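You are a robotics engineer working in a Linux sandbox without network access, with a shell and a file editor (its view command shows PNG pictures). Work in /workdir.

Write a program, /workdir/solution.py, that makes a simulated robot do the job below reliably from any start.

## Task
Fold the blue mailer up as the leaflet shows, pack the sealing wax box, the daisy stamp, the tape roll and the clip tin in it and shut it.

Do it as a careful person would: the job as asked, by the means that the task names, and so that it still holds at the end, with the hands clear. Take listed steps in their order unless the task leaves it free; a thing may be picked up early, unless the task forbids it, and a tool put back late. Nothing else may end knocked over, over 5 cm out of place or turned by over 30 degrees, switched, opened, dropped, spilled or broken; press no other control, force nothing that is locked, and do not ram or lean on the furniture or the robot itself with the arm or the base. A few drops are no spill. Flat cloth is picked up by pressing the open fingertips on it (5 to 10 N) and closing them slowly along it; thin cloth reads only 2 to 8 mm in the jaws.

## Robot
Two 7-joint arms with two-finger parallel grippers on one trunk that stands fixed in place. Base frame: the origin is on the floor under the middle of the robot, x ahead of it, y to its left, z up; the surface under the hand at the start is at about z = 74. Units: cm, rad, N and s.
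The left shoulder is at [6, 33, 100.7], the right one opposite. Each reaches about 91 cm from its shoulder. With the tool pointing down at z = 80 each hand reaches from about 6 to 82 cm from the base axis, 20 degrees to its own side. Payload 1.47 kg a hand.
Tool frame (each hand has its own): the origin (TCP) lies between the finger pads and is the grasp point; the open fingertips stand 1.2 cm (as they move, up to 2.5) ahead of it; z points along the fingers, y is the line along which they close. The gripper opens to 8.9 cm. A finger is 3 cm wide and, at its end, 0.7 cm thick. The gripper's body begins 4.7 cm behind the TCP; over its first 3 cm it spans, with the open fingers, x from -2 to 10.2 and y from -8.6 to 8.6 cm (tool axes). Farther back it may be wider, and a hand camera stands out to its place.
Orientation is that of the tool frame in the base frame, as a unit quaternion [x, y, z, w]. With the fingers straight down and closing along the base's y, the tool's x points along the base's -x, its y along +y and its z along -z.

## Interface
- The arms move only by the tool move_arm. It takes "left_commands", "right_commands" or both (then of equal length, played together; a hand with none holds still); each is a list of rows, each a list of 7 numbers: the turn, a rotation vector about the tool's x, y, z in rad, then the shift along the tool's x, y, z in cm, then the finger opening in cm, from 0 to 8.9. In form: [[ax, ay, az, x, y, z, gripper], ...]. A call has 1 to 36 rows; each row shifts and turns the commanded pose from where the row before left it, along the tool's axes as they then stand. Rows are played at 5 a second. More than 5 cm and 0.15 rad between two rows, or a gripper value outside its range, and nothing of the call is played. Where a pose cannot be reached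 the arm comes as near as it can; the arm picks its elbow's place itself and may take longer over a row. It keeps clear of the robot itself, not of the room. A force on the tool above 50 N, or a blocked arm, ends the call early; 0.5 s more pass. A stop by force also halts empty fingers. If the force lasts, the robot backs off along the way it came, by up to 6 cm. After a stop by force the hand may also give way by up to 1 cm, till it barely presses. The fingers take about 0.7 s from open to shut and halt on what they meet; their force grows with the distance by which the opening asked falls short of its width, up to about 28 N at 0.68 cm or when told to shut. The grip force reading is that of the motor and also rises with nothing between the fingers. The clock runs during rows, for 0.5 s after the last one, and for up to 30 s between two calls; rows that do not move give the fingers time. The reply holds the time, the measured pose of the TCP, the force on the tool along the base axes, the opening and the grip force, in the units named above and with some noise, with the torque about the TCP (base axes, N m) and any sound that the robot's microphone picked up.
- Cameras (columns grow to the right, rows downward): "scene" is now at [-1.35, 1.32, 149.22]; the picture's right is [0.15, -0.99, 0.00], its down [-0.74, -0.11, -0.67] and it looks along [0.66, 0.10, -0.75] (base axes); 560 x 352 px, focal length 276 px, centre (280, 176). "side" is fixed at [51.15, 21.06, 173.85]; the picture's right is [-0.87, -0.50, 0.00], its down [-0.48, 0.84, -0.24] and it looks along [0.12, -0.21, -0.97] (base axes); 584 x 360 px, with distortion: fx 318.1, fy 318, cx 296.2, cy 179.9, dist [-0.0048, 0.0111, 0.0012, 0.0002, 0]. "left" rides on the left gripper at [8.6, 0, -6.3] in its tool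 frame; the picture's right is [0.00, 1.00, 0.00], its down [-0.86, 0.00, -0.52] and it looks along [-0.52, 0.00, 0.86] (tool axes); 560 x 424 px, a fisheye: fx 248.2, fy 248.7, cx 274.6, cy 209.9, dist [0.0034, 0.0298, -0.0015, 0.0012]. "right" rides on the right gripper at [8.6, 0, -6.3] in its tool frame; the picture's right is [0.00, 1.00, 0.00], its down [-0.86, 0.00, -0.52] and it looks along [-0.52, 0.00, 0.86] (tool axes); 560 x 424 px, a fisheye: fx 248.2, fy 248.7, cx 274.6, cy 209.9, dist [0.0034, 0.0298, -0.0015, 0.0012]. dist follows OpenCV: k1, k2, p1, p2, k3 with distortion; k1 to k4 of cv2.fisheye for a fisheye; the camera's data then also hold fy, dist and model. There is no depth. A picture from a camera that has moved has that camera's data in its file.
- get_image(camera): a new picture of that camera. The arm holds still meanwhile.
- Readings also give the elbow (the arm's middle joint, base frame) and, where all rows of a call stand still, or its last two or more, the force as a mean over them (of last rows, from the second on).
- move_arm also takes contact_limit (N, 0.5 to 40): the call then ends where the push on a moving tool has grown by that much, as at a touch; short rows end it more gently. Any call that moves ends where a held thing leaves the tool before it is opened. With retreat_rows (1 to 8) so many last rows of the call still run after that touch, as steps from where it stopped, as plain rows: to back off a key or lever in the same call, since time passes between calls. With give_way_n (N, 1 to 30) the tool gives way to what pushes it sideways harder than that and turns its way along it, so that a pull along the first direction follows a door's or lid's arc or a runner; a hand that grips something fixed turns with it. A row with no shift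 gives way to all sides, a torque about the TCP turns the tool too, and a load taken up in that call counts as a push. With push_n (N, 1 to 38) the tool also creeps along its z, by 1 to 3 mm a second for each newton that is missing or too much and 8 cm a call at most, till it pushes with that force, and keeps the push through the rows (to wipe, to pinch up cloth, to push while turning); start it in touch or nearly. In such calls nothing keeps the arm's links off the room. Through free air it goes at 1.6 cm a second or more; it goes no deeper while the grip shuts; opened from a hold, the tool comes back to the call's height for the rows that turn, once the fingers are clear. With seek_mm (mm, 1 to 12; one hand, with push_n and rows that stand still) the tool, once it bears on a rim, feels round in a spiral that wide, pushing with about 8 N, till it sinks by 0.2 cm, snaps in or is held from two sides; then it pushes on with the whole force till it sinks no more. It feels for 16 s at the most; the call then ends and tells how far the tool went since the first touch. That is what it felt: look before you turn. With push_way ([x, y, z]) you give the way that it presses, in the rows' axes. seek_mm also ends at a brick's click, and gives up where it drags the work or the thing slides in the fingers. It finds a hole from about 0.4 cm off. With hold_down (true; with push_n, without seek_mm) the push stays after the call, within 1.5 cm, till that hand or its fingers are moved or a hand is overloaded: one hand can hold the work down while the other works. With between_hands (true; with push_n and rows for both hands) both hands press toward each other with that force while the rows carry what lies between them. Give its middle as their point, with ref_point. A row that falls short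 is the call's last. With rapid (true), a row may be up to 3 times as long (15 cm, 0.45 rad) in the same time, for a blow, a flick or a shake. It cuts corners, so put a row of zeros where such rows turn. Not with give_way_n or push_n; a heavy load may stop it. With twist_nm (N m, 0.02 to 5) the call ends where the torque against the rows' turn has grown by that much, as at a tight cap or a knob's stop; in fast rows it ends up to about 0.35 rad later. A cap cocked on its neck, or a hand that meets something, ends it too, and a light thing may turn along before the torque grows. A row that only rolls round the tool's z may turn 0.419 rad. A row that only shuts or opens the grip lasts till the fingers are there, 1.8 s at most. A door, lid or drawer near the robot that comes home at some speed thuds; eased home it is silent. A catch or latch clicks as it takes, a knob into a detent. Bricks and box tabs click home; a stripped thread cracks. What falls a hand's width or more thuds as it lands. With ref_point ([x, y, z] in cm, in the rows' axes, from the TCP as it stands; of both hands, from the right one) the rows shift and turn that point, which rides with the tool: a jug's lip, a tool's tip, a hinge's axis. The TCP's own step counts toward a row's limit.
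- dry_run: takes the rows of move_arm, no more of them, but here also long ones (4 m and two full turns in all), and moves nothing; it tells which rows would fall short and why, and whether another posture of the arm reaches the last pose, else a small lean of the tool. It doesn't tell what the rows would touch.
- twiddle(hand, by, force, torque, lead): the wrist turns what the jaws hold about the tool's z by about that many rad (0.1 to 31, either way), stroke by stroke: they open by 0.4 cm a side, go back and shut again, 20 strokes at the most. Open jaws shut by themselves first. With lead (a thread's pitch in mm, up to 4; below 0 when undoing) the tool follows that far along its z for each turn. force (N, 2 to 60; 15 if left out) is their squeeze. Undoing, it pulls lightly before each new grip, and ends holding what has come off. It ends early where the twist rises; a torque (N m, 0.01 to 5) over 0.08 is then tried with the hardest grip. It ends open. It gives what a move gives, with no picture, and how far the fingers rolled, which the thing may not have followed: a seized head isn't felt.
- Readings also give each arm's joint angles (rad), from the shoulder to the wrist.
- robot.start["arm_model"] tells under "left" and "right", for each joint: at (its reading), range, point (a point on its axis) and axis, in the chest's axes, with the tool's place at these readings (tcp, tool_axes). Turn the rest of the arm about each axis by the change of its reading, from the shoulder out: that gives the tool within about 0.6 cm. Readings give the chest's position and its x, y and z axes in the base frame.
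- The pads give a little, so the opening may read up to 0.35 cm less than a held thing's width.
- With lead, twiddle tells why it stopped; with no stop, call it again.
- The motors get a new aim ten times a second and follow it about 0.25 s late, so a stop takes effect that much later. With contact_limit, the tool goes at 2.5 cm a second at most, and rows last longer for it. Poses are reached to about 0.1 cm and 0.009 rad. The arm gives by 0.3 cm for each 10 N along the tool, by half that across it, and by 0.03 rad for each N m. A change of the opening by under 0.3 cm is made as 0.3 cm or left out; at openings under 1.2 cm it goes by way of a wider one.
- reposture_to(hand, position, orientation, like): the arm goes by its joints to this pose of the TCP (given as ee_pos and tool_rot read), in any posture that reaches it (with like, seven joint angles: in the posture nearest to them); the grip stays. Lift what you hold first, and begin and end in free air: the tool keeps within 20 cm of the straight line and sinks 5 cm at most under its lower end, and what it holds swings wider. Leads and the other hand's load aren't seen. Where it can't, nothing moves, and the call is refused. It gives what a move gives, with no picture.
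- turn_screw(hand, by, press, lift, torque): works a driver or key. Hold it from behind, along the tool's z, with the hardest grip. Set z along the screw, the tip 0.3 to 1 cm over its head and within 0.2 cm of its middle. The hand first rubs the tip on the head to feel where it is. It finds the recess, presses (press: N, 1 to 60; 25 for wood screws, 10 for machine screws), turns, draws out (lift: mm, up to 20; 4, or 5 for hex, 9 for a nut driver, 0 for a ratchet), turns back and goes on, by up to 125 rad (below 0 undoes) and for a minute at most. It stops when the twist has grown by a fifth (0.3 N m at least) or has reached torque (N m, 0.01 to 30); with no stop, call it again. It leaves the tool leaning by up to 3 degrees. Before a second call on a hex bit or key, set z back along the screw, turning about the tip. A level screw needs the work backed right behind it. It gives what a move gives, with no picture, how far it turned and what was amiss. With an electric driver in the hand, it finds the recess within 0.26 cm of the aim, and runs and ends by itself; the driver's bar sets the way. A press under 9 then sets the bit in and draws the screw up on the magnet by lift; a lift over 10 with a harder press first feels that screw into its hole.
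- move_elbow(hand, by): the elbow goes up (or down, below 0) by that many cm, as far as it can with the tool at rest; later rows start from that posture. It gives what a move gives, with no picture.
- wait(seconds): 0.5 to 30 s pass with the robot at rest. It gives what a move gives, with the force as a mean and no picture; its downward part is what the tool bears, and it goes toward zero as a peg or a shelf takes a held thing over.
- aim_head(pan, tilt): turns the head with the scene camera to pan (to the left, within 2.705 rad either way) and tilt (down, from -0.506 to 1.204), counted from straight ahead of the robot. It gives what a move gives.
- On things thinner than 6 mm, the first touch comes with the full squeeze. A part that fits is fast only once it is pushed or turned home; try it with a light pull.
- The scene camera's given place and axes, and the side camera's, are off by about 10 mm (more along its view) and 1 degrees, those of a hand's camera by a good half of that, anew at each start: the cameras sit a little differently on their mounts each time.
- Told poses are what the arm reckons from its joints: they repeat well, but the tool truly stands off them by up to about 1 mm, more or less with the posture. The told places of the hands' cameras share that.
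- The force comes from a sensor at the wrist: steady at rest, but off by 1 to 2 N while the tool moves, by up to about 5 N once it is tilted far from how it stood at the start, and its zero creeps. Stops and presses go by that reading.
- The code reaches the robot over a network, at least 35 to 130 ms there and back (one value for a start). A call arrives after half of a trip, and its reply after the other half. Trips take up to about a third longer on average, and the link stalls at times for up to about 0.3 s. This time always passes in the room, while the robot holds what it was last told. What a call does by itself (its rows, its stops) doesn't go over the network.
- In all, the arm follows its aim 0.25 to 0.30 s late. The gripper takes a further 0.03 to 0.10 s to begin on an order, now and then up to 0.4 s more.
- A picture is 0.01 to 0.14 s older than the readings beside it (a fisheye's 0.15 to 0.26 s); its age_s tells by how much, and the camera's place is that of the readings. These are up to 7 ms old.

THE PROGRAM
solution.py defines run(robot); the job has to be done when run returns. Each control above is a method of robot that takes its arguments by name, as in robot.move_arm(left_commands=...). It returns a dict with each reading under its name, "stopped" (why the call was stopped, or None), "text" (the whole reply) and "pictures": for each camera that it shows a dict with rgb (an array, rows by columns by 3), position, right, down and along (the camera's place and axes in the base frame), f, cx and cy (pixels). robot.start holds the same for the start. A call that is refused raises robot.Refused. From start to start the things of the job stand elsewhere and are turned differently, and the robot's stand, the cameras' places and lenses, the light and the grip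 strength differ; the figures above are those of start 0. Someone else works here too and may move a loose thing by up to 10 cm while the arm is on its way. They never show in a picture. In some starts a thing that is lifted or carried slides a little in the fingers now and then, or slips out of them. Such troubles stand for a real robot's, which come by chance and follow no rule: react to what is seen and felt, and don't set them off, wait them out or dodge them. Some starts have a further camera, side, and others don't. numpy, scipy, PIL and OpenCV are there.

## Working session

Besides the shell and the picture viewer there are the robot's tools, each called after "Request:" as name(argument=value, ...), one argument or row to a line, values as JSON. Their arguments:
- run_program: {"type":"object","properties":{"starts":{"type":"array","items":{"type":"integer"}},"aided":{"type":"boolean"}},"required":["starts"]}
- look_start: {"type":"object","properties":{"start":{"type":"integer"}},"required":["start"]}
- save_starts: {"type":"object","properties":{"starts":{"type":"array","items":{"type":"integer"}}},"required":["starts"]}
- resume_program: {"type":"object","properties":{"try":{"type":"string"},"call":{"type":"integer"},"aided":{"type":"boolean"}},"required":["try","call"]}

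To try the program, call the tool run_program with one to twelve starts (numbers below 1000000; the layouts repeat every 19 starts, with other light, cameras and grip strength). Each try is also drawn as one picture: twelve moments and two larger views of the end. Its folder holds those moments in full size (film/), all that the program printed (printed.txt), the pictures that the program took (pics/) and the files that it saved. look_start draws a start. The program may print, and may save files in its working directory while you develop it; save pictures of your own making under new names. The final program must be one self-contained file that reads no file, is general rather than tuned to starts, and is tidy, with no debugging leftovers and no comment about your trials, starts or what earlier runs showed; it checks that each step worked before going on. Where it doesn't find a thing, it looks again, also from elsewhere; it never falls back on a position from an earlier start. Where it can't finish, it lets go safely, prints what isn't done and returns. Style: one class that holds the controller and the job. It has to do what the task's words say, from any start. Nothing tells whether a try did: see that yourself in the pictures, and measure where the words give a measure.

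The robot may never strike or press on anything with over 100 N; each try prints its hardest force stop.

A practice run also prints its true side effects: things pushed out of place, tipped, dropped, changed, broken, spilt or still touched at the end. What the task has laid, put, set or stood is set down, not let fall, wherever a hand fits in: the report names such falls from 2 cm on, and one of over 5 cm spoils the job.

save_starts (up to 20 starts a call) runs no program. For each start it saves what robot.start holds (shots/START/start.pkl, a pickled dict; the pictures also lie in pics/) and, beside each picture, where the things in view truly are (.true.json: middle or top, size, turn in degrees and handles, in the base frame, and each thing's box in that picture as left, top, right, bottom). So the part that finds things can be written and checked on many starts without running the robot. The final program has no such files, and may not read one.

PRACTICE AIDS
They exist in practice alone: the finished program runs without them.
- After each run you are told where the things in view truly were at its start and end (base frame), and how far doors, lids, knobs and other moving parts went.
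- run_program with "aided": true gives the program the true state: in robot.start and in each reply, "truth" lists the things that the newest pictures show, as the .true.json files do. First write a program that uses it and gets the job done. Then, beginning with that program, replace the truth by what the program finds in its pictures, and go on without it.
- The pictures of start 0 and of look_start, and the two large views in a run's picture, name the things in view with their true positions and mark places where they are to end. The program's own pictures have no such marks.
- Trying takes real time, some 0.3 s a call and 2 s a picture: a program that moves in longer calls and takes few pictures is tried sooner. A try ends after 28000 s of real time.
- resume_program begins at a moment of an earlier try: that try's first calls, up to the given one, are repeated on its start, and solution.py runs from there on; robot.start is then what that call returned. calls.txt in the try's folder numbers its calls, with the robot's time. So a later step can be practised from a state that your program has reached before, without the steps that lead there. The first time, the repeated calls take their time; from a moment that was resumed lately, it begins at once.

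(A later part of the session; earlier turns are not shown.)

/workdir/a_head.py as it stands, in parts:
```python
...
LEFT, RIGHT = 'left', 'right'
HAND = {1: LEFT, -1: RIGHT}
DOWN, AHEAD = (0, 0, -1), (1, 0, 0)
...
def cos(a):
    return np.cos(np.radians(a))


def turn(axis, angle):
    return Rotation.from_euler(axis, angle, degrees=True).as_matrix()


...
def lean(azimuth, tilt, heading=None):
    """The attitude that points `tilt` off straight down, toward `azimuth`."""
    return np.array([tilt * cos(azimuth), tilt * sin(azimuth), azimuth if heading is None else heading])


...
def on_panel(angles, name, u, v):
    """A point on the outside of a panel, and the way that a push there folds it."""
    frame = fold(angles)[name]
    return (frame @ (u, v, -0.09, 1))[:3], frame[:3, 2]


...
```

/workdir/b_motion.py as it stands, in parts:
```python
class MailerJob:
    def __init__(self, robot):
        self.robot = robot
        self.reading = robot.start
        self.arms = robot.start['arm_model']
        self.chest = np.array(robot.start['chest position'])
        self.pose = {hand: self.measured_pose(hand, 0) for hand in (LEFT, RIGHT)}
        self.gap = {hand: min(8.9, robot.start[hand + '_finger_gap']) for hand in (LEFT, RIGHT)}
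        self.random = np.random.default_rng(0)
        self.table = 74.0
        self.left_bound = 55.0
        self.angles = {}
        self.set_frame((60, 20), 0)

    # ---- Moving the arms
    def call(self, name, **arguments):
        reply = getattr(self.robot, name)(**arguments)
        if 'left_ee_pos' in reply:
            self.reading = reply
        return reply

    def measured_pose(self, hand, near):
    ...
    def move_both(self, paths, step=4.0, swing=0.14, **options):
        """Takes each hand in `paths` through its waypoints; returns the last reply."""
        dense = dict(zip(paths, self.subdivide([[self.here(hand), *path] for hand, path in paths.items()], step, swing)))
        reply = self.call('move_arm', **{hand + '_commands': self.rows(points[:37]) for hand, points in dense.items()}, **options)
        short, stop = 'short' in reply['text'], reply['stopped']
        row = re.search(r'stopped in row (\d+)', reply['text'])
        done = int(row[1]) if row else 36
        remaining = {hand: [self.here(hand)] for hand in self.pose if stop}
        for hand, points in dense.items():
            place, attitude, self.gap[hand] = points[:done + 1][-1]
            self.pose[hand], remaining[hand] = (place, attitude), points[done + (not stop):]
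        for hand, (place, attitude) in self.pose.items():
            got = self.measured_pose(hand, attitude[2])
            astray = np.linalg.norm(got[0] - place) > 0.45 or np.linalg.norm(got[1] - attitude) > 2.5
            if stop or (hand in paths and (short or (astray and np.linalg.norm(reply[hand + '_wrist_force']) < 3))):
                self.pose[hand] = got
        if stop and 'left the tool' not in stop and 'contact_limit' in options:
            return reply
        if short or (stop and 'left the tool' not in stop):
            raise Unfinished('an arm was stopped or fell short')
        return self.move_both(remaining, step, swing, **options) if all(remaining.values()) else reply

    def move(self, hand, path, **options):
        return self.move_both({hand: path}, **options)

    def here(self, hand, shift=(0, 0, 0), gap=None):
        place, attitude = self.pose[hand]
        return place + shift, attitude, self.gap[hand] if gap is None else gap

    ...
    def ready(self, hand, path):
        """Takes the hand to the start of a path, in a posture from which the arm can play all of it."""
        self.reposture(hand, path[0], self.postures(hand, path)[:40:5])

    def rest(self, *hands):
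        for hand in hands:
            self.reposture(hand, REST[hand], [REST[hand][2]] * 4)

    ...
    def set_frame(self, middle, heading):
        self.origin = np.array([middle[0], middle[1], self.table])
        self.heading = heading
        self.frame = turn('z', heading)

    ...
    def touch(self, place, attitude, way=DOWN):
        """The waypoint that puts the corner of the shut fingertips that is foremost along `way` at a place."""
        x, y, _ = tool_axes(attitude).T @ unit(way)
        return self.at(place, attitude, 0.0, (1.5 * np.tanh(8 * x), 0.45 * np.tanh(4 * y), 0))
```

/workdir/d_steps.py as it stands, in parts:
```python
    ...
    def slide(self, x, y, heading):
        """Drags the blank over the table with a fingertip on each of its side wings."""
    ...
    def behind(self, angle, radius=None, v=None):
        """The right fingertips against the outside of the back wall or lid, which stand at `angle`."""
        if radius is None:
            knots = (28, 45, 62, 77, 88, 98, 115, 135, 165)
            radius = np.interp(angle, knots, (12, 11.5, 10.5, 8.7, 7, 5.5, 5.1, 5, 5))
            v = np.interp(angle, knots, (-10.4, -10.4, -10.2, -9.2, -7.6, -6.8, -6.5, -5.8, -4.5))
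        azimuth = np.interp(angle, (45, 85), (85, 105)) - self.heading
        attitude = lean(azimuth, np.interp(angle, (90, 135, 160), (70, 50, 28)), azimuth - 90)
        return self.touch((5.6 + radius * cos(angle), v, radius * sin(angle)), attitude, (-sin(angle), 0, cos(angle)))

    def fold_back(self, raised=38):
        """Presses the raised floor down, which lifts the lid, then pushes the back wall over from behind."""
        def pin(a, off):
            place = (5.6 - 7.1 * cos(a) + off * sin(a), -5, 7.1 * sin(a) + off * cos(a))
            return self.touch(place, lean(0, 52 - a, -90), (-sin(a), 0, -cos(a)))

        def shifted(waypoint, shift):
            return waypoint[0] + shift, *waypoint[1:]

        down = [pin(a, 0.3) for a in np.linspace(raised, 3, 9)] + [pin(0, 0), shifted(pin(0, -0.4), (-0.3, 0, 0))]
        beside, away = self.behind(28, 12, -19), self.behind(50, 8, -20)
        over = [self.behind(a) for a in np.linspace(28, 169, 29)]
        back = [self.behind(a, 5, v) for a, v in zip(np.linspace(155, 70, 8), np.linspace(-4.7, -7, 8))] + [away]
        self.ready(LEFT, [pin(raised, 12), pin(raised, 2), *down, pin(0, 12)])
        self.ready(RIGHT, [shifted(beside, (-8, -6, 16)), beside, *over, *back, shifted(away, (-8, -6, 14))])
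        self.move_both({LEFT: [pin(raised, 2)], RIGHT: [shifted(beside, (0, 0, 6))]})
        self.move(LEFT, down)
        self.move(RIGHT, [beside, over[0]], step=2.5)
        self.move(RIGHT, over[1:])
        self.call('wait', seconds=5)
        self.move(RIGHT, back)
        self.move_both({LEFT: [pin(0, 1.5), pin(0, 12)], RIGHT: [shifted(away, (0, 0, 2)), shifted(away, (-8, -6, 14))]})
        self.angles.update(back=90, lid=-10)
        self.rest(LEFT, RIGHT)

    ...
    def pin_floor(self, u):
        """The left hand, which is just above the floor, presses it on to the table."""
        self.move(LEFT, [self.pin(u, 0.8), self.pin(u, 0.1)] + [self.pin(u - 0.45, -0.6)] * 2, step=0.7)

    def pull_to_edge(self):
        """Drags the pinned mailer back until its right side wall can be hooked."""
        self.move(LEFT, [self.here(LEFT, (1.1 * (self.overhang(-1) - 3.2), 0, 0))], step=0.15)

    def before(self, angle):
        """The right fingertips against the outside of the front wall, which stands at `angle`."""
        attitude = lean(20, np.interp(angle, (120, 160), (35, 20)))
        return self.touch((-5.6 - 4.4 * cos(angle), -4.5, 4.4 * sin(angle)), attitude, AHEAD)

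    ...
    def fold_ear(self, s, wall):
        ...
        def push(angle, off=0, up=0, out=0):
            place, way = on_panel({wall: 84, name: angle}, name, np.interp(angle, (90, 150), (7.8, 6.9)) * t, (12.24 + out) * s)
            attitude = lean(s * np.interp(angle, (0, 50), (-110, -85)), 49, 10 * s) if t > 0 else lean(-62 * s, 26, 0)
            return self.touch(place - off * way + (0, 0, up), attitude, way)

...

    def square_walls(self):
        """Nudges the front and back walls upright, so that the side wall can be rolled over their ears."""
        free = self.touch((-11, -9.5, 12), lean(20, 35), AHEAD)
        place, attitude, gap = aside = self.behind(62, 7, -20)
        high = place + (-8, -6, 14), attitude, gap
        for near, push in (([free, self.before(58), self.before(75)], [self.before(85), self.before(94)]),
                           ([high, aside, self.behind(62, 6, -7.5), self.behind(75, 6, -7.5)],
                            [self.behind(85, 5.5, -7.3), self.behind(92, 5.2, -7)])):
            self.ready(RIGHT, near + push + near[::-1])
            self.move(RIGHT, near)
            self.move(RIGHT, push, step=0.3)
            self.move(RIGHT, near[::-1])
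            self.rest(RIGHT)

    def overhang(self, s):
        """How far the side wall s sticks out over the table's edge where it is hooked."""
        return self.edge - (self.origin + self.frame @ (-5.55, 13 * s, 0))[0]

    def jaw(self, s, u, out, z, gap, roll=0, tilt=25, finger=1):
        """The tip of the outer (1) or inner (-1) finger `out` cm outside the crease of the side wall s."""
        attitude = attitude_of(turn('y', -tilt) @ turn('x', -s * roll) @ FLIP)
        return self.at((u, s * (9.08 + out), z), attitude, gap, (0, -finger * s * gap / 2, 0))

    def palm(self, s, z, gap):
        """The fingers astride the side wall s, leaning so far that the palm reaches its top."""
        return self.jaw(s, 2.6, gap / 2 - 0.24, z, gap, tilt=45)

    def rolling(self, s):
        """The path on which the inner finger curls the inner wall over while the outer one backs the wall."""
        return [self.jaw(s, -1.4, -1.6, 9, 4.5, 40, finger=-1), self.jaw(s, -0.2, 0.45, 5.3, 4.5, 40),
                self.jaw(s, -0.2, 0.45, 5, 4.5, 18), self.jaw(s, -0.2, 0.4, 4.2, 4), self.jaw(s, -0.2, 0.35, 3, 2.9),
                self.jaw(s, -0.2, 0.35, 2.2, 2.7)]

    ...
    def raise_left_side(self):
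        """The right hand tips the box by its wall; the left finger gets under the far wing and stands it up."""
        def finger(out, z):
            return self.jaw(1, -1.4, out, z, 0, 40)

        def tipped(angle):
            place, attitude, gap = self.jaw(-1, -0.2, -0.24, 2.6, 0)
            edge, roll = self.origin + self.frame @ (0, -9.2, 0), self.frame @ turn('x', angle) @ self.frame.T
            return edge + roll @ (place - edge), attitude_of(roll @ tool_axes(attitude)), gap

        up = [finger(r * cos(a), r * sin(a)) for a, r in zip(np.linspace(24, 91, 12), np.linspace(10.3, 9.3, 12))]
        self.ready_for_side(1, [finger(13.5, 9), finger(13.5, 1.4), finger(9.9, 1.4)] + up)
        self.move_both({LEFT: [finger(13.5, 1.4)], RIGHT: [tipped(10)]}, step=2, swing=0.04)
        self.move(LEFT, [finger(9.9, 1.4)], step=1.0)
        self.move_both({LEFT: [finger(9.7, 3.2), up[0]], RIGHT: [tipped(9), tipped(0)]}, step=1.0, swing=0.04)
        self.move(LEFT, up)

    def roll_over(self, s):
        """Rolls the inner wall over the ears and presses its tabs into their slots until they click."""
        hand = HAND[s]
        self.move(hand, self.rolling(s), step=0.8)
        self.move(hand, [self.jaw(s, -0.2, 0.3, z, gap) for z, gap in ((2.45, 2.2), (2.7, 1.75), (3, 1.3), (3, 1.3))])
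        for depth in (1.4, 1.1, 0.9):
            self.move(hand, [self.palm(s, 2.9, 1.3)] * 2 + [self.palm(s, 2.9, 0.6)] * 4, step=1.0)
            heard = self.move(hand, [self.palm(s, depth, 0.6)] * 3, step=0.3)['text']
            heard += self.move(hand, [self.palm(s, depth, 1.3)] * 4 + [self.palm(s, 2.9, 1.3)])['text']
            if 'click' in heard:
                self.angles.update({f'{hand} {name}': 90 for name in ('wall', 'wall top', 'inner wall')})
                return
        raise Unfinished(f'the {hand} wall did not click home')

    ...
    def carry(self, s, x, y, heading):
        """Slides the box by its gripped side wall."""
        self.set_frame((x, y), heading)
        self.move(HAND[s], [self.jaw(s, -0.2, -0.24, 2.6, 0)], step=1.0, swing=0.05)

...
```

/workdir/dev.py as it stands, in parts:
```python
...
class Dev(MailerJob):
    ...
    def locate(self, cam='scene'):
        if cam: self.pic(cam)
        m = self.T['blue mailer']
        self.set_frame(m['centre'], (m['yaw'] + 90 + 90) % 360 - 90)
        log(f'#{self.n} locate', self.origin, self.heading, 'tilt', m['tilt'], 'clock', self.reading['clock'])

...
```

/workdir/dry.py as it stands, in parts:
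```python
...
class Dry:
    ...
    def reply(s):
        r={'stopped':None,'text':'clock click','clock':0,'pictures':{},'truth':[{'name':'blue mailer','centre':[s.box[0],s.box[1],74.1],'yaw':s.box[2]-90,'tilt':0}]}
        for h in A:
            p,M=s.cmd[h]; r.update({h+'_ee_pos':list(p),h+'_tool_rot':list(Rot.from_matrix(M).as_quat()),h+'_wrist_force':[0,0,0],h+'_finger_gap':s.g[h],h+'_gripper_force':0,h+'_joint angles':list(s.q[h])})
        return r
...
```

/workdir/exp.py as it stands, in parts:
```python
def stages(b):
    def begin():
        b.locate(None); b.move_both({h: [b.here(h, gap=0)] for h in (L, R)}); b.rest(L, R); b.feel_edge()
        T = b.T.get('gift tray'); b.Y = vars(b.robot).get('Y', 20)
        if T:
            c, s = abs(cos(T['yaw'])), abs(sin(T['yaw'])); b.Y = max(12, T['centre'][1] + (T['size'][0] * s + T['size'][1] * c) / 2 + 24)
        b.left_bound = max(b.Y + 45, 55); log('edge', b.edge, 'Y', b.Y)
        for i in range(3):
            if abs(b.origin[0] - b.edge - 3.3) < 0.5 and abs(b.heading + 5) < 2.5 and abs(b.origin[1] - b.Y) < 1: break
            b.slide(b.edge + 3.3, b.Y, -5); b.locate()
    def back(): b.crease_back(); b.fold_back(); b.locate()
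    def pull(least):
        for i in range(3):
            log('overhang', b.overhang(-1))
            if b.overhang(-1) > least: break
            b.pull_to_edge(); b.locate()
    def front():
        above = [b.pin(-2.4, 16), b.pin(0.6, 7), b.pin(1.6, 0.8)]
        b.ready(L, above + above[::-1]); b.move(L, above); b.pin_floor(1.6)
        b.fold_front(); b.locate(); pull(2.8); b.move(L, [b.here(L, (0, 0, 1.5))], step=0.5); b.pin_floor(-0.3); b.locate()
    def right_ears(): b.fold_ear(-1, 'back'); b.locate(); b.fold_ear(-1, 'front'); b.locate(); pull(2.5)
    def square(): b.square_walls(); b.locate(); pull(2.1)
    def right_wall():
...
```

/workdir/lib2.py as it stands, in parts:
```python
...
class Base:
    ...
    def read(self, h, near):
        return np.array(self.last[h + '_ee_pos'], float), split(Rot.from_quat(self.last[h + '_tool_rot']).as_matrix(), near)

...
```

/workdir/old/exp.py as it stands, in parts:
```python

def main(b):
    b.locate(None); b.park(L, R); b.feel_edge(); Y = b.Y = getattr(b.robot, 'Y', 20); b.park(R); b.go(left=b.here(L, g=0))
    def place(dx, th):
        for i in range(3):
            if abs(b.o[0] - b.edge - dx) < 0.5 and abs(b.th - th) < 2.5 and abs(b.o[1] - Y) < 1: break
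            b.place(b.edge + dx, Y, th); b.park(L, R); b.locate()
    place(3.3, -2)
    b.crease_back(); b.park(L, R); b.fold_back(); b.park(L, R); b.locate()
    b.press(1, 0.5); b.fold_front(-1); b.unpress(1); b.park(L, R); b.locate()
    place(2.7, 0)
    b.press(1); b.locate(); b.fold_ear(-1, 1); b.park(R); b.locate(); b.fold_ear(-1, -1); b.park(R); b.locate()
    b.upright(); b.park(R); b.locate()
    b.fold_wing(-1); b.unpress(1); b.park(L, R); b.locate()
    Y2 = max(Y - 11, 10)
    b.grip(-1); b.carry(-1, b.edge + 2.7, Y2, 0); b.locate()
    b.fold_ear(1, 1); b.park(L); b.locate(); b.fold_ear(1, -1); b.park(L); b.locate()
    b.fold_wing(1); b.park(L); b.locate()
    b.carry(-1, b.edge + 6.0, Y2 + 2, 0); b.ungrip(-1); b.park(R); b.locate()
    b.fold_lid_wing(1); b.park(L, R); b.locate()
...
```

Request:
run_program(
  starts=[12,7],
  aided=true,
)

```text
start 12: the program ran to its end; ended at 297 s after 125 calls; force stops 0; side effects: mailer right side is still touched; mailer right inner is still touched; picture: runs/040_start12/film.png
truly, at the start (base frame, cm): blue mailer middle [59.0, 17.5, 74.1], turned -72.0 degrees; sealing wax box middle [56.3, -18.9, 75.4], turned 168.0 degrees; blue mailer inside top [59.4, 17.7, 74.2], turned -72.0 degrees; daisy stamp middle [67.8, -12.3, 75.5], turned 75.0 degrees; tape roll middle [66.7, -20.3, 75.4], turned 82.0 degrees; clip tin middle [56.9, -10.9, 75.4], turned 97.0 degrees; gift tray middle [61.3, -15.5, 74.6], turned 82.0 degrees; blue mailer front wall middle [51.0, 14.9, 74.1], turned to 0.0 degrees (shut 90.0, open 0.0); blue mailer left front ear middle [47.6, 25.7, 74.1], turned to -0.0 degrees (shut 90.0, open 0.0); blue mailer right front ear middle [54.6, 4.2, 74.1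], turned to -0.0 degrees (shut 90.0, open 0.0); blue mailer left outer wall middle [55.3, 28.9, 74.1], turned to -0.0 degrees (shut 90.0, open 0.0); blue mailer right inner wall middle [64.6, 0.4, 74.1], turned to 0.0 degrees (shut 90.0, open 0.0); blue mailer left wall top middle [54.3, 31.8, 74.1], turned to 0.0 degrees (shut 90.0, open 0.0); blue mailer right wall top middle [63.7, 3.3, 74.1], turned to 0.0 degrees (shut 90.0, open 0.0); blue mailer right outer wall middle [62.7, 6.2, 74.1], turned to -0.0 degrees (shut 90.0, open 0.0); blue mailer left inner wall middle [53.4, 34.7, 74.1], turned to 0.0 degrees (shut 90.0, open 0.0)
truly, at the end (base frame, cm): blue mailer middle [58.1, 8.7, 74.1], turned -90.0 degrees; sealing wax box middle [56.3, -18.9, 75.4], turned 168.0 degrees; blue mailer inside top [58.5, 8.7, 74.2], turned -90.0 degrees; daisy stamp middle [67.8, -12.3, 75.5], turned 75.0 degrees; tape roll middle [66.7, -20.3, 75.4], turned 82.0 degrees; clip tin middle [56.9, -10.9, 75.4], turned 97.0 degrees; blue mailer left wall top middle [58.0, 17.5, 79.8], turned to 91.6 degrees (shut 90.0, open 0.0); blue mailer left inner wall middle [58.0, 17.3, 77.0], turned to 88.7 degrees (shut 90.0, open 0.0); blue mailer left outer wall middle [58.0, 17.8, 77.0], turned to 89.6 degrees (shut 90.0, open 0.0); blue mailer right front ear middle [55.0, -0.2, 76.8], turned to 89.5 degrees (shut 90.0, open 0.0); blue mailer right wall top middle [58.1, -0.2, 79.8], turned to 90.3 degrees (shut 90.0, open 0.0); blue mailer right inner wall middle [58.1, 0.0, 77.0], turned to 90.2 degrees (shut 90.0, open 0.0); blue mailer right outer wall middle [58.1, -0.4, 77.0], turned to 89.7 degrees (shut 90.0, open 0.0); blue mailer left front ear middle [54.9, 17.5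, 76.8], turned to 89.9 degrees (shut 90.0, open 0.0); blue mailer left back ear middle [61.2, 17.5, 76.9], turned to 89.5 degrees (shut 90.0, open 0.0); blue mailer right back ear middle [61.2, -0.2, 76.9], turned to 89.5 degrees (shut 90.0, open 0.0)
truly, parts that move: blue mailer front wall turns from 90 (shut) to 0 (open) degrees: 0 at the start, 0 to 159.7 on the way, 91 at the end; blue mailer left front ear turns from 90 (shut) to 0 (open) degrees: -0 at the start, -66.9 to 170.1 on the way, 89.9 at the end; blue mailer right front ear turns from 90 (shut) to 0 (open) degrees: -0 at the start, -66.9 to 160.2 on the way, 89.5 at the end; blue mailer left outer wall turns from 90 (shut) to 0 (open) degrees: -0 at the start, -0 to 90.4 on the way, 89.6 at the end; blue mailer right inner wall turns from 90 (shut) to 0 (open) degrees: 0 at the start, 0 to 106.7 on the way, 90.2 at the end; blue mailer left wall top turns from 90 (shut) to 0 (open) degrees: 0 at the start, 0 to 102.7 on the way, 91.6 at the end; blue mailer right wall top turns from 90 (shut) to 0 (open) degrees: 0 at the start, 0 to 102.6 on the way, 90.3 at the end; blue mailer right outer wall turns from 90 (shut) to 0 (open) degrees: -0 at the start, -0 to 90.4 on the way, 89.7 at the end

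start 7: the program ran to its end; ended at 250 s after 101 calls; force stops 0; side effects: mailer is still touched; mailer lid is still touched; picture: runs/040_start7/film.png
truly, at the start (base frame, cm): blue mailer middle [60.6, 13.0, 74.1], turned -75.0 degrees; sealing wax box middle [69.7, -21.1, 75.4], turned 11.0 degrees; blue mailer inside top [61.0, 13.1, 74.2], turned -75.0 degrees; daisy stamp middle [61.7, -31.6, 75.5], turned -82.0 degrees; tape roll middle [59.6, -23.9, 75.4], turned -75.0 degrees; clip tin middle [72.3, -28.7, 75.4], turned -60.0 degrees; gift tray middle [66.4, -26.2, 74.6], turned -75.0 degrees; blue mailer front wall middle [52.5, 10.8, 74.1], turned to 0.0 degrees (shut 90.0, open 0.0); blue mailer left front ear middle [49.7, 21.7, 74.1], turned to -0.0 degrees (shut 90.0, open 0.0); blue mailer right front ear middle [55.5, -0.1, 74.1], turned to -0.0 degrees (shut 90.0, open 0.0); blue mailer left outer wall middle [57.5, 24.5, 74.1], turned to -0.0 degrees (shut 90.0, open 0.0); blue mailer left wall top middle [56.7, 27.5, 74.1], turned to 0.0 degrees (shut 90.0, open 0.0); blue mailer right inner wall middle [65.3, -4.5, 74.1], turned to 0.0 degrees (shut 90.0, open 0.0); blue mailer left inner wall middle [55.9, 30.4, 74.1], turned to 0.0 degrees (shut 90.0, open 0.0); blue mailer right wall top middle [64.5, -1.5, 74.1], turned to 0.0 degrees (shut 90.0, open 0.0); blue mailer right outer wall middle [63.7, 1.4, 74.1], turned to -0.0 degrees (shut 90.0, open 0.0)
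truly, at the end (base frame, cm): blue mailer middle [48.0, 13.6, 74.1], turned -65.0 degrees; sealing wax box middle [69.7, -21.1, 75.4], turned 11.0 degrees; blue mailer inside top [48.3, 13.7, 74.3], turned -65.0 degrees; daisy stamp middle [61.7, -31.6, 75.5], turned -82.0 degrees; tape roll middle [59.6, -23.9, 75.4], turned -75.0 degrees; clip tin middle [72.3, -28.7, 75.4], turned -60.0 degrees; blue mailer right front ear middle [48.3, 3.6, 77.2], turned to 74.5 degrees (shut 90.0, open 0.0); blue mailer right outer wall middle [53.0, 2.9, 76.1], turned to 0.0 degrees (shut 90.0, open 0.0); blue mailer right back ear middle [53.9, 7.5, 79.9], turned to 89.2 degrees (shut 90.0, open 0.0); blue mailer right wall top middle [54.3, 0.2, 76.6], turned to -0.4 degrees (shut 90.0, open 0.0); blue mailer front wall middle [42.3, 11.0, 74.9], turned to 88.8 degrees (shut 90.0, open 0.0); blue mailer back wall middle [52.3, 16.5, 78.7], turned to 73.4 degrees (shut 90.0, open 0.0); blue mailer right inner wall middle [55.6, -2.5, 77.1], turned to -0.4 degrees (shut 90.0, open 0.0); blue mailer left outer wall middle [42.9, 24.2, 72.1], turned to 0.3 degrees (shut 90.0, open 0.0); blue mailer left front ear middle [36.6, 20.1, 72.5], turned to -33.8 degrees (shut 90.0, open 0.0); blue mailer left back ear middle [48.7, 26.8, 76.8], turned to -29.1 degrees (shut 90.0, open 0.0)
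truly, parts that move: blue mailer front wall turns from 90 (shut) to 0 (open) degrees: 0 at the start, 0 to 159 on the way, 88.8 at the end; blue mailer left front ear turns from 90 (shut) to 0 (open) degrees: -0 at the start, -64.4 to -0 on the way, -33.8 at the end; blue mailer right front ear turns from 90 (shut) to 0 (open) degrees: -0 at the start, -64.4 to 162 on the way, 74.5 at the end; blue mailer left outer wall turns from 90 (shut) to 0 (open) degrees: -0 at the start, -0 to 0.5 on the way, 0.3 at the end; blue mailer left wall top turns from 90 (shut) to 0 (open) degrees: 0 at the start, 0 to 0.2 on the way, 0.1 at the end; blue mailer right inner wall turns from 90 (shut) to 0 (open) degrees: 0 at the start, -0.4 to 0 on the way, -0.4 at the end; blue mailer left inner wall turns from 90 (shut) to 0 (open) degrees: 0 at the start, -0.1 to 0 on the way, -0.1 at the end; blue mailer right wall top turns from 90 (shut) to 0 (open) degrees: 0 at the start, -0.4 to 0.1 on the way, -0.4 at the end
```

```bash
cd /workdir; cat lg; sed -n '/fold_back: R/,$p' runs/040*/log.txt | grep -v ' ready \|wait: ' | cut -c1-200 | tail -75
```

```text
#!/bin/bash
d=$(ls -d /workdir/runs/* | sort | tail -${1:-1}); for x in $d; do echo == $x; cat $x/log.txt; done
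#5 feel_edge: R[-19.9 -20.6 -1.6] F[-0.7 -0.4 0.3] | [0.0 0.0 0.1] y0 t0 
   !! stopped in row 12 (right hand): the force on the tool changed by as much as was asked; the commanded pose now lies on the row's line, as far along as the tool got []
#6 feel_edge: R[-21.8 -20.1 16.5] F[0.6 -0.2 0.3] | [0.0 0.0 0.1] y0 t0 
edge 47.82 Y 12
#10 slide: L[5.8 14.5 1.1] F[-0.1 -0.2 0.4] R[17.0 -8.4 1.8] F[0.3 0.2 -0.2] | [11.2 3.1 0.1] y24 t0 
#11 slide: L[5.9 14.5 0.5] F[-2.7 -0.7 9.1] R[16.9 -8.4 1.0] F[-1.8 -1.6 4.8] | [11.3 3.1 0.1] y24 t0 
#12 slide: L[0.4 12.7 12.3] F[0.1 -0.1 -0.1] R[-0.1 -12.8 13.0] F[-0.0 0.1 0.0] | [2.4 0.2 0.1] y8 t0 
#15 locate [51.4 11.6 74. ] -1.0 tilt 0 clock 38.3
#18 slide: L[-0.5 12.2 1.1] F[0.9 -0.4 0.6] R[1.7 -13.1 1.7] F[-0.1 0.2 -0.1] | [0.4 -0.5 0.1] y5 t0 
#19 slide: L[-0.5 12.3 0.5] F[-3.6 -0.3 9.6] R[1.7 -13.1 1.0] F[-2.7 -1.6 6.7] | [0.4 -0.5 0.1] y5 t0 
#20 slide: L[0.3 12.7 12.3] F[0.1 -0.4 0.1] R[0.1 -12.8 12.9] F[0.8 -0.0 0.4] | [0.2 -0.2 0.1] y2 t0 
#23 locate [51.2 11.9 74. ] -4.0 tilt 0 clock 54.8
== back after call 23
#26 crease_back: L[7.8 3.0 1.2] F[-0.1 0.7 -0.5] R[-15.3 -3.6 -2.7] F[0.0 -0.3 0.2] | [0.0 0.0 0.1] y0 t0 
#27 crease_back: L[8.0 2.9 0.7] F[-1.9 0.7 10.7] R[-11.1 -3.6 -2.7] F[-0.1 -0.5 0.5] | [0.3 -0.1 0.1] y0 t0 
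#28 crease_back: R[-17.2 -13.7 13.1] F[0.8 0.4 0.8] | [1.4 -0.1 3.4] y0 t36 back 36
#29 crease_back: L[2.8 3.0 18.5] F[0.1 0.8 -0.2] | [1.4 -0.1 3.4] y0 t36 
#34 fold_back: L[1.7 -5.1 6.1] F[0.0 -0.6 -0.2] R[17.8 -19.2 11.4] F[0.8 0.2 -0.2] | [1.4 -0.1 3.4] y0 t36 
#35 fold_back: L[-1.1 -5.2 0.8] F[0.9 1.9 13.7] | [0.3 -0.2 0.1] y0 t0 back 33
#36 fold_back: R[17.8 -10.6 5.3] F[0.7 0.2 -0.2] | [0.3 -0.2 0.1] y0 t0 back 36
#37 fold_back: R[3.1 -4.0 2.5] F[6.6 -6.3 16.0] | [-0.4 0.4 0.1] y6 t0 Rback ear -27, back 151, lid -28
#39 fold_back: R[12.4 -20.0 5.8] F[0.3 -0.2 -0.4] | [-0.4 0.3 0.1] y6 t0 back 88, Rback ear -23, lid -17
#40 fold_back: L[-1.2 -5.1 12.4] F[0.8 -0.4 0.0] R[4.7 -26.6 19.7] F[0.6 0.4 0.1] | [-0.4 0.3 0.1] y5 t0 
#43 locate [50.8 12.2 74. ] 1.0 tilt 0 clock 113.4
== front after call 43
#45 front: L[1.6 3.1 1.2] F[0.2 0.1 0.0] | [0.0 0.0 0.1] y0 t0 back 82, Lback ear -30
#46 pin_floor: L[1.7 3.1 0.7] F[1.8 0.9 12.5] | [0.1 -0.0 0.1] y0 t0 Lback ear -28
#48 fold_front: R[-2.7 -4.4 1.5] F[-7.2 -6.5 17.6] | [0.4 0.1 0.1] y1 t0 front 153, Rfront ear -30, Lfront ear -30
#50 fold_front: R[-12.3 -9.5 11.1] F[-0.3 -0.6 0.2] | [0.4 0.1 0.1] y1 t0 front 92, Lfront ear -34, Rfront ear -34
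#52 locate [51.2 12.3 74. ] 2.0 tilt 0 clock 140.9
overhang 1.7129256328234632
#53 pull_to_edge: L[-0.1 3.1 0.7] F[5.2 -0.5 10.9] | [-1.3 0.0 0.1] y0 t0 
#54 locate [49.9 12.3 74. ] 2.0 tilt 0 clock 143.9
overhang 3.0129256328234675
#55 front: L[0.5 3.1 1.4] F[0.1 -0.1 0.0] | [-0.5 0.0 0.1] y1 t0 
#56 pin_floor: L[-0.3 3.1 0.7] F[0.2 1.2 13.9] | [-0.4 -0.1 0.1] y1 t0 
#57 locate [49.5 12.2 74. ] 3.0 tilt 0 clock 147.0
== right_ears after call 57
#59 fold_ear: R[2.9 -5.6 1.4] F[-0.3 -0.6 -0.3] | [0.0 0.1 0.1] y0 t0 Rback ear 158
#61 fold_ear: R[1.9 -12.9 18.4] F[-0.0 -0.2 -0.1] | [0.0 0.1 0.1] y0 t0 Rback ear 90
#63 locate [49.5 12.3 74. ] 3.0 tilt 0 clock 163.7
#65 fold_ear: R[-2.8 -6.2 1.6] F[0.2 -0.8 -0.2] | [0.1 -0.0 0.1] y1 t0 Rfront ear 162, front 84
#67 fold_ear: R[-2.0 -12.9 18.3] F[-0.2 -0.8 -0.4] | [0.1 -0.0 0.1] y1 t0 Rfront ear 93
#69 locate [49.6 12.3 74. ] 4.0 tilt 0 clock 179.3
overhang 2.8496463202683984
== square after call 69
#71 square_walls: R[-8.1 -4.4 3.5] F[-0.2 -0.7 0.6] | [0.0 0.0 0.1] y0 t0 
#72 square_walls: R[-6.6 -4.5 3.6] F[-3.0 -0.8 0.4] | [0.1 -0.0 0.1] y0 t0 front 92
#73 square_walls: R[-12.3 -9.6 11.2] F[-0.0 -0.2 -0.2] | [0.1 -0.0 0.1] y0 t0 
#76 square_walls: R[9.1 -7.9 5.5] F[2.2 -6.3 2.2] | [0.7 0.3 0.1] y7 t0 Rlid wing 11, back 92
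#77 square_walls: R[7.8 -7.7 5.4] F[7.4 -11.6 3.5] | [0.5 0.5 0.1] y7 t0 Rlid wing 23
#78 square_walls: R[2.0 -25.5 19.8] F[0.5 -0.4 -0.6] | [0.8 0.5 0.1] y9 t0 back 84, lid -15
#80 locate [50.4 12.9 74. ] 13.0 tilt 0 clock 202.7
overhang -0.09660984691218744
#81 pull_to_edge: L[-4.2 3.4 -0.1] F[0.5 -0.2 0.2] | [-2.4 0.2 0.1] y-2 t23 back 75, lid -17
#82 locate [48.  12.5 74. ] 11.0 tilt 23 clock 208.5
overhang 2.7875139282394557
== right_wall after call 82
#84 raise_right_side: R[-8.2 -13.1 -3.1] F[-0.2 -0.7 0.2] | [-0.3 0.1 0.0] y0 t23 back 76
#85 raise_right_side: R[-5.6 -13.2 -3.1] F[-0.6 -0.6 0.3] | [-0.2 0.0 0.0] y1 t23 
#86 raise_right_side: R[-5.7 -10.2 3.1] F[-0.8 -0.8 0.1] | [-0.2 1.1 0.0] y12 t22 back 70
#87 raise_right_side: R[-5.0 -9.4 9.2] F[-0.2 -0.6 -0.9] | [-0.2 1.1 0.0] y12 t22 
#88 roll_over: R[-0.1 -8.0 2.2] F[-0.3 -0.6 0.2] g2.83 | [-0.2 1.1 0.0] y12 t22 
#89 roll_over: R[-0.1 -8.7 3.0] F[-0.3 -0.6 -0.2] g1.33 | [-0.2 1.1 0.0] y12 t22 Rfront ear 82, front 90
#90 roll_over: R[2.6 -8.9 2.9] F[-1.5 -1.0 0.5] g0.63 | [0.1 1.0 0.1] y14 t19 Rfront ear 76, Rback ear 84, back 74
#91 roll_over: R[2.8 -8.8 1.8] F[-0.9 -1.9 7.0] g0.66 | [0.1 1.0 0.1] y15 t10 back 76
#92 roll_over: R[2.6 -8.9 2.8] F[-1.6 -0.3 0.2] g1.23 | [0.1 1.0 0.1] y14 t20 Rback ear 87, back 75
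#93 roll_over: R[2.7 -8.9 2.9] F[-1.3 -0.7 -0.1] g0.53 | [0.1 1.1 0.1] y14 t20 Rfront ear 74, Rback ear 85
#94 roll_over: R[2.9 -8.9 1.8] F[-0.8 -2.4 11.2] g0.53 | [0.1 1.1 0.1] y15 t9 back 77
#95 roll_over: R[2.6 -8.9 2.9] F[-1.0 -0.7 -0.2] g1.33 | [0.1 1.1 0.1] y14 t20 Rback ear 88, back 74
#96 roll_over: R[2.6 -8.9 2.9] F[-0.1 -0.3 0.0] g0.66 | [0.2 1.1 0.1] y14 t21 
#97 roll_over: R[2.8 -8.9 1.8] F[-2.5 -3.2 15.4] g0.66 | [0.2 1.1 0.1] y16 t9 back 77
#98 roll_over: R[2.6 -8.9 2.9] F[-0.6 -0.5 0.0] g1.29 | [0.2 1.1 0.1] y14 t21 front 89, back 74
STOP the right wall did not click home
#98 STOP: L[-1.9 3.2 -0.1] F[0.3 0.0 1.0] R[2.6 -8.9 2.9] F[-0.6 -0.5 0.0] g1.29 | [0.2 1.1 0.1] y14 t21 
```

```bash
cd /workdir && sed -n '/fold_back: R/,$p' runs/040_start12/log.txt | grep -v ' ready \|wait: \|locate' | cut -c1-170 | sed -n '2,3p;19,200p'
```

```text
#29 fold_back: R[3.0 -4.1 2.5] F[6.2 -6.0 15.7] | [0.1 0.1 0.1] y4 t0 Rback ear -30, back 152, lid -29
#31 fold_back: R[12.3 -20.2 5.8] F[-1.2 1.3 0.5] | [-0.0 0.1 0.1] y4 t0 back 88, Rback ear -22, Rlid wing 2, lid -17
#59 fold_ear: R[-1.9 -12.9 18.3] F[-0.5 0.9 -0.2] | [0.1 -0.0 0.1] y0 t0 Rfront ear 92
overhang 3.232026486729616
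== square after call 61
#63 square_walls: R[-8.0 -4.5 3.3] F[-0.5 0.4 -0.2] | [0.0 0.0 0.1] y0 t0 
#64 square_walls: R[-6.7 -4.5 3.6] F[-3.2 -0.0 0.6] | [0.1 -0.0 0.1] y1 t0 front 92
#65 square_walls: R[-12.3 -9.6 11.2] F[-0.3 0.9 -0.1] | [0.1 -0.0 0.1] y1 t0 
#68 square_walls: R[8.7 -7.4 5.6] F[-1.1 2.1 0.5] | [0.3 0.1 0.1] y3 t0 back 91
#69 square_walls: R[7.4 -7.4 5.3] F[2.0 -6.3 2.2] | [0.1 0.1 0.1] y2 t0 Rlid wing -0
#70 square_walls: R[2.1 -25.7 19.7] F[-1.3 1.7 0.5] | [0.2 0.1 0.1] y3 t0 back 90, lid -15
overhang 2.330726496814421
== right_wall after call 72
#74 raise_right_side: R[-8.4 -13.2 -3.0] F[-0.1 0.4 -0.2] | [0.0 0.0 0.1] y0 t0 
#75 raise_right_side: R[-5.7 -13.2 -3.1] F[-0.2 0.3 -0.2] | [0.0 0.0 0.1] y0 t0 
#76 raise_right_side: R[-5.7 -10.3 3.2] F[0.1 -0.6 -0.5] | [0.4 -0.0 0.1] y2 t0 Router 86
#77 raise_right_side: R[-5.0 -9.4 9.2] F[-0.5 1.2 0.4] | [0.4 -0.0 0.1] y2 t0 Rinner 3, Rwall top 3, Router 89
#78 roll_over: R[-0.1 -8.2 2.2] F[-0.6 1.1 0.4] g2.64 | [0.3 -0.0 0.1] y2 t0 Rwall top 103, Rinner 55
#79 roll_over: R[-0.1 -8.8 3.0] F[0.3 0.5 -0.4] g1.32 | [0.2 -0.2 0.1] y2 t0 Rwall top 82, Rinner 88, Rfront ear 90, Rback ear 90
   !! stopped in row 4 (right hand): the held thing left the tool; the commanded pose is now the measured one []
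#80 roll_over: L[0.1 3.2 0.7] F[-1.5 3.5 15.4] R[-0.2 -8.8 3.0] F[1.0 -1.2 -0.2] g1.27 | [0.2 -0.2 0.1] y2 t0 
#81 roll_over: R[2.5 -8.9 3.0] F[-3.6 -3.6 2.3] g0.92 | [0.6 -0.2 0.1] y4 t0 Rwall top 72, Rinner 106, Rfront ear 91, Rback ear 91, back 88
#82 roll_over: R[2.8 -8.9 2.4] F[-4.0 -5.6 14.5] g0.92 | [0.6 -0.2 0.1] y4 t0 
#83 roll_over: R[2.6 -8.8 2.9] F[0.0 0.2 -0.3] g1.27 | [0.5 -0.2 0.1] y4 t0 Rwall top 90, Rinner 89, Rfront ear 90, Rback ear 90
   !! heard: click, click []
#84 grip_side: R[-0.3 -9.0 2.6] F[-2.3 -3.7 1.0] g0.68 | [0.7 -0.2 0.1] y2 t0 
#85 right_wall: L[-4.3 3.4 18.9] F[0.8 0.2 -0.3] | [1.1 -0.0 0.1] y0 t0 
== left_ears after call 87
#88 carry: R[-0.2 -8.7 2.6] F[0.3 1.3 2.6] g0.65 | [1.0 0.1 0.1] y0 t0 
#91 fold_ear: L[2.8 5.7 1.3] F[0.7 1.3 -0.9] | [0.1 -0.1 0.1] y0 t0 Lback ear 158
#93 fold_ear: L[1.9 13.0 18.4] F[0.7 1.8 -0.8] | [0.0 -0.1 0.1] y0 t0 
#97 fold_ear: L[-2.9 6.2 1.7] F[1.1 1.4 -0.1] | [-0.1 0.0 0.1] y0 t0 Lfront ear 170, Lback ear 90
#99 fold_ear: L[-1.9 13.0 18.4] F[0.5 0.4 -0.7] | [0.0 0.0 0.1] y0 t0 
== left_wall after call 101
#102 carry: R[-0.2 -8.8 2.6] F[-0.4 -0.5 1.4] g0.65 | [1.0 0.0 0.1] y0 t0 
#105 raise_left_side: L[-1.4 22.6 1.4] F[0.7 1.2 -1.1] R[-0.2 -9.2 2.6] F[-0.2 0.3 -0.2] g0.65 | [1.0 -0.1 1.7] y0 t10 
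#106 raise_left_side: L[-1.4 19.0 1.4] F[0.7 1.6 -1.1] | [1.0 -0.1 1.7] y0 t10 
#107 raise_left_side: L[-1.4 18.5 4.3] F[0.8 1.5 -2.0] R[-0.3 -8.7 2.6] F[0.1 0.1 2.0] g0.65 | [1.0 0.1 0.2] y0 t1 Linner 7, Lwall top 8, Louter 26
#108 raise_left_side: L[-1.4 9.0 9.3] F[0.9 2.1 -1.4] | [1.0 0.1 0.1] y0 t0 Linner 5, Lwall top 6, Lfront ear 96, Louter 90
#109 roll_over: L[-0.2 8.1 2.2] F[0.0 -0.5 -0.1] g2.88 | [1.0 0.1 0.1] y0 t0 Lfront ear 94, Linner 51, Lwall top 103
#110 roll_over: L[-0.1 8.8 3.1] F[0.0 0.1 -0.7] g1.44 | [1.0 0.0 0.1] y0 t0 Lwall top 82, Lfront ear 90, Linner 97
   !! stopped in row 4 (left hand): the held thing left the tool; the commanded pose is now the measured one []
#111 roll_over: L[-0.1 8.8 3.1] F[0.0 0.0 -0.6] g1.44 R[-0.2 -8.8 2.6] F[0.1 0.2 0.4] g0.65 | [1.0 0.0 0.1] y0 t0 
#112 roll_over: L[2.6 8.9 2.8] F[-0.2 0.8 -1.1] g0.72 | [1.1 0.0 0.1] y0 t0 Lwall top 86, Linner 94
   !! stopped in row 8 (left hand): the held thing left the tool; the commanded pose is now the measured one []
#113 roll_over: L[2.6 8.8 3.0] F[-0.2 0.7 -1.6] g0.68 R[-0.1 -8.9 2.6] F[0.0 -0.3 -0.4] g0.65 | [1.1 0.0 0.1] y0 t0 Lwall top 88
   !! heard: click, click / stopped in row 1 (left hand): the held thing left the tool; the commanded pose is now the measured one []
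#114 roll_over: L[2.6 8.8 3.0] F[-0.1 0.7 -1.4] g0.68 R[-0.1 -8.9 2.6] F[0.0 0.0 -0.2] g0.65 | [1.1 0.0 0.1] y0 t0 
#115 roll_over: L[2.6 8.8 2.1] F[-2.7 1.6 11.9] g0.68 | [1.1 -0.1 0.1] y0 t0 
#116 roll_over: L[2.5 8.8 2.8] F[-0.2 0.6 -1.7] g1.24 | [1.1 0.0 0.1] y0 t0 Linner 92
#117 roll_over: L[2.6 8.8 2.9] F[-0.2 0.5 -1.5] g0.68 | [1.1 0.0 0.1] y0 t0 
#118 roll_over: L[2.7 8.8 2.1] F[-5.0 2.3 16.3] g0.68 | [1.1 -0.1 0.1] y0 t0 
#119 roll_over: L[2.6 8.8 2.8] F[0.0 0.3 -1.3] g1.32 | [1.1 0.0 0.1] y0 t0 
#120 roll_over: L[2.5 8.9 2.9] F[0.1 0.8 -1.6] g0.68 | [1.1 0.0 0.1] y0 t0 
#121 roll_over: L[2.6 8.7 2.0] F[-7.3 1.6 20.8] g0.68 | [1.1 -0.1 0.1] y0 t0 Linner 89, Lwall top 92
#122 roll_over: L[2.6 8.8 2.9] F[-0.4 0.4 -1.5] g1.27 | [1.1 0.1 0.1] y0 t0 
STOP the left wall did not click home
#122 STOP: L[2.6 8.8 2.9] F[-0.4 0.4 -1.5] g1.27 R[-0.2 -8.8 2.6] F[0.2 0.1 -0.3] g0.65 | [1.1 0.1 0.1] y0 t0 
```

```bash
cd /workdir
python3 - <<'E'
s=open('b_motion.py').read()
s=s.replace("            self.reading = reply\n","            self.reading = reply\n            self.clicks += 'click' in reply['text']\n")
s=s.replace("        self.angles = {}\n","        self.angles = {}\n        self.clicks = 0\n")
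open('b_motion.py','w').write(s)
s=open('d_steps.py').read()
s=s.replace("(-10.4, -10.4, -10.2, -9.2, -7.6, -6.8, -6.5, -5.8, -4.5))","(-10.4, -10.4, -10.2, -9.2, -7.6, -6.6, -5.8, -5.5, -5.8))")
s=s.replace("np.linspace(-4.7, -7, 8)","np.linspace(-5.6, -7, 8)")
a=s.index("    def pull_to_edge"); b=s.index("    def before")
s=s[:a]+'''    def turn_to_edge(self):
        """Drags the right side wall round the pinning finger until it overhangs the table enough to be hooked."""
        def finger(z, angle=0):
            return self.touch((0, 4.5, 0) + turn('z', angle) @ (2, -18, z), lean(30, 25, 20))

        angle = np.degrees(1.2 * (self.overhang(-1) - 3) / 17.5)
        above, drag = [finger(14), finger(0.8)], [finger(-0.3, a) for a in np.linspace(0, angle, 6)]
        leave = [finger(1.5, angle), finger(14, angle)]
        self.ready(RIGHT, above + drag + leave)
        self.move(RIGHT, above)
        self.move(RIGHT, drag, step=0.4)
        self.move(RIGHT, leave)
        self.rest(RIGHT)

'''+s[b:]
s=s.replace("on_panel({wall: 84, name: angle}","on_panel({wall: 86.5 + 2.5 * s, name: angle}")
a=s.index("    def square_walls"); b=s.index("    def overhang")
s=s[:a]+'''    def square_walls(self):
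        """Nudges the back wall (by way of the lid) and the front wall upright, which lowers their ears."""
        def lid(u, z):
            return self.touch((u, -4.5, z), lean(75, 50, 0), (-1, 0, 0))

        free = self.touch((-11, -9.5, 12), lean(20, 35), AHEAD)
        for near, push in (([lid(16, 27), lid(16, 17.5)], [lid(11, 18.5), lid(5.4, 18.5)]),
                           ([free, self.before(58), self.before(75)], [self.before(85), self.before(92)])):
            self.ready(RIGHT, near + push + near[::-1])
            self.move(RIGHT, near)
            self.move(RIGHT, push, step=np.linalg.norm(push[1][0] - push[0][0]) / 5)
            self.move(RIGHT, near[::-1])
            self.rest(RIGHT)
        self.angles['lid'] = 0

'''+s[b:]
s=s.replace('''            place, attitude, gap = self.jaw(-1, -0.2, -0.24, 2.6, 0)
            edge''','''            place, attitude, gap = hold
            edge''')
s=s.replace("        up = [finger(r * cos(a)","        hold = self.here(RIGHT)\n        up = [finger(r * cos(a)")
s=s.replace('''        hand = HAND[s]
        self.move(hand, self.rolling(s), step=0.8)''','''        hand, clicks = HAND[s], self.clicks
        self.move(hand, self.rolling(s), step=0.8)''')
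s=s.replace('''            heard = self.move(hand, [self.palm(s, depth, 0.6)] * 3, step=0.3)['text']
            heard += self.move(hand, [self.palm(s, depth, 1.3)] * 4 + [self.palm(s, 2.9, 1.3)])['text']
            if 'click' in heard:''','''            self.move(hand, [self.palm(s, depth, 0.6)] * 3, step=0.3)
            self.move(hand, [self.palm(s, depth, 1.3)] * 4 + [self.palm(s, 2.9, 1.3)])
            if self.clicks > clicks:''')
s=s.replace('''        self.set_frame((x, y), heading)
        self.move(HAND[s], [self.jaw(s, -0.2, -0.24, 2.6, 0)], step=1.0, swing=0.05)''','''        place, attitude, gap = self.here(HAND[s])
        swing, arm = turn('z', heading - self.heading), place - self.origin
        attitude = swing @ attitude + (0, 0, heading - self.heading)
        self.set_frame((x, y), heading)
        self.move(HAND[s], [(self.origin + swing @ arm, attitude, gap)], step=1.0, swing=0.05)''')
open('d_steps.py','w').write(s)
s=open('exp.py').read()
s=s.replace("abs(b.heading + 5) < 2.5","abs(b.heading + 7) < 3").replace("b.slide(b.edge + 3.3, b.Y, -5)","b.slide(b.edge + 3.3, b.Y, -8)").replace("b.pull_to_edge()","b.turn_to_edge()")
s=s.replace("b.locate(); pull(2.8); b.move","b.locate(); b.move").replace("b.pin_floor(-0.3)","b.pin_floor(0)").replace("pull(2.5)","pull(2.4)").replace("pull(2.1)","pull(2.0)")
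open('exp.py','w').write(s)
s=open('dev.py').read()
s=s.replace("r'stopped in row","r'stopped in row")
open('dev.py','w').write(s)
E
./mk; python3 dry.py; ./mk 040_start12 left_wall
```

```text
cost: miss room ease wall inner low other | in out

(46, 12) #48 fold_ear ready r [0.8 0.8 -0.8 1.5 1.4 1.5 -0.1] off 0.0 cost [0.0 0.0 0.0 0.0 0.0 0.0 0.0 1.4 0.3]


(52, 27) #24 fold_back ready l [0.4 0.3 -0.2 2.0 0.0 0.7 -1.5] off 0.0 cost [0.0 0.5 0.7 0.0 0.0 0.0 0.0 0.2 0.4]
(52, 27) #87 fold_ear ready l [-0.3 1.3 0.3 0.5 0.4 1.8 0.0] off 0.0 cost [0.0 0.0 1.6 0.0 0.0 0.0 0.0 0.4 0.2]

runs/040_start12 == left_wall after call 101base64: runs/040_start12/state_left_wall.pkl: No such file or directory
```

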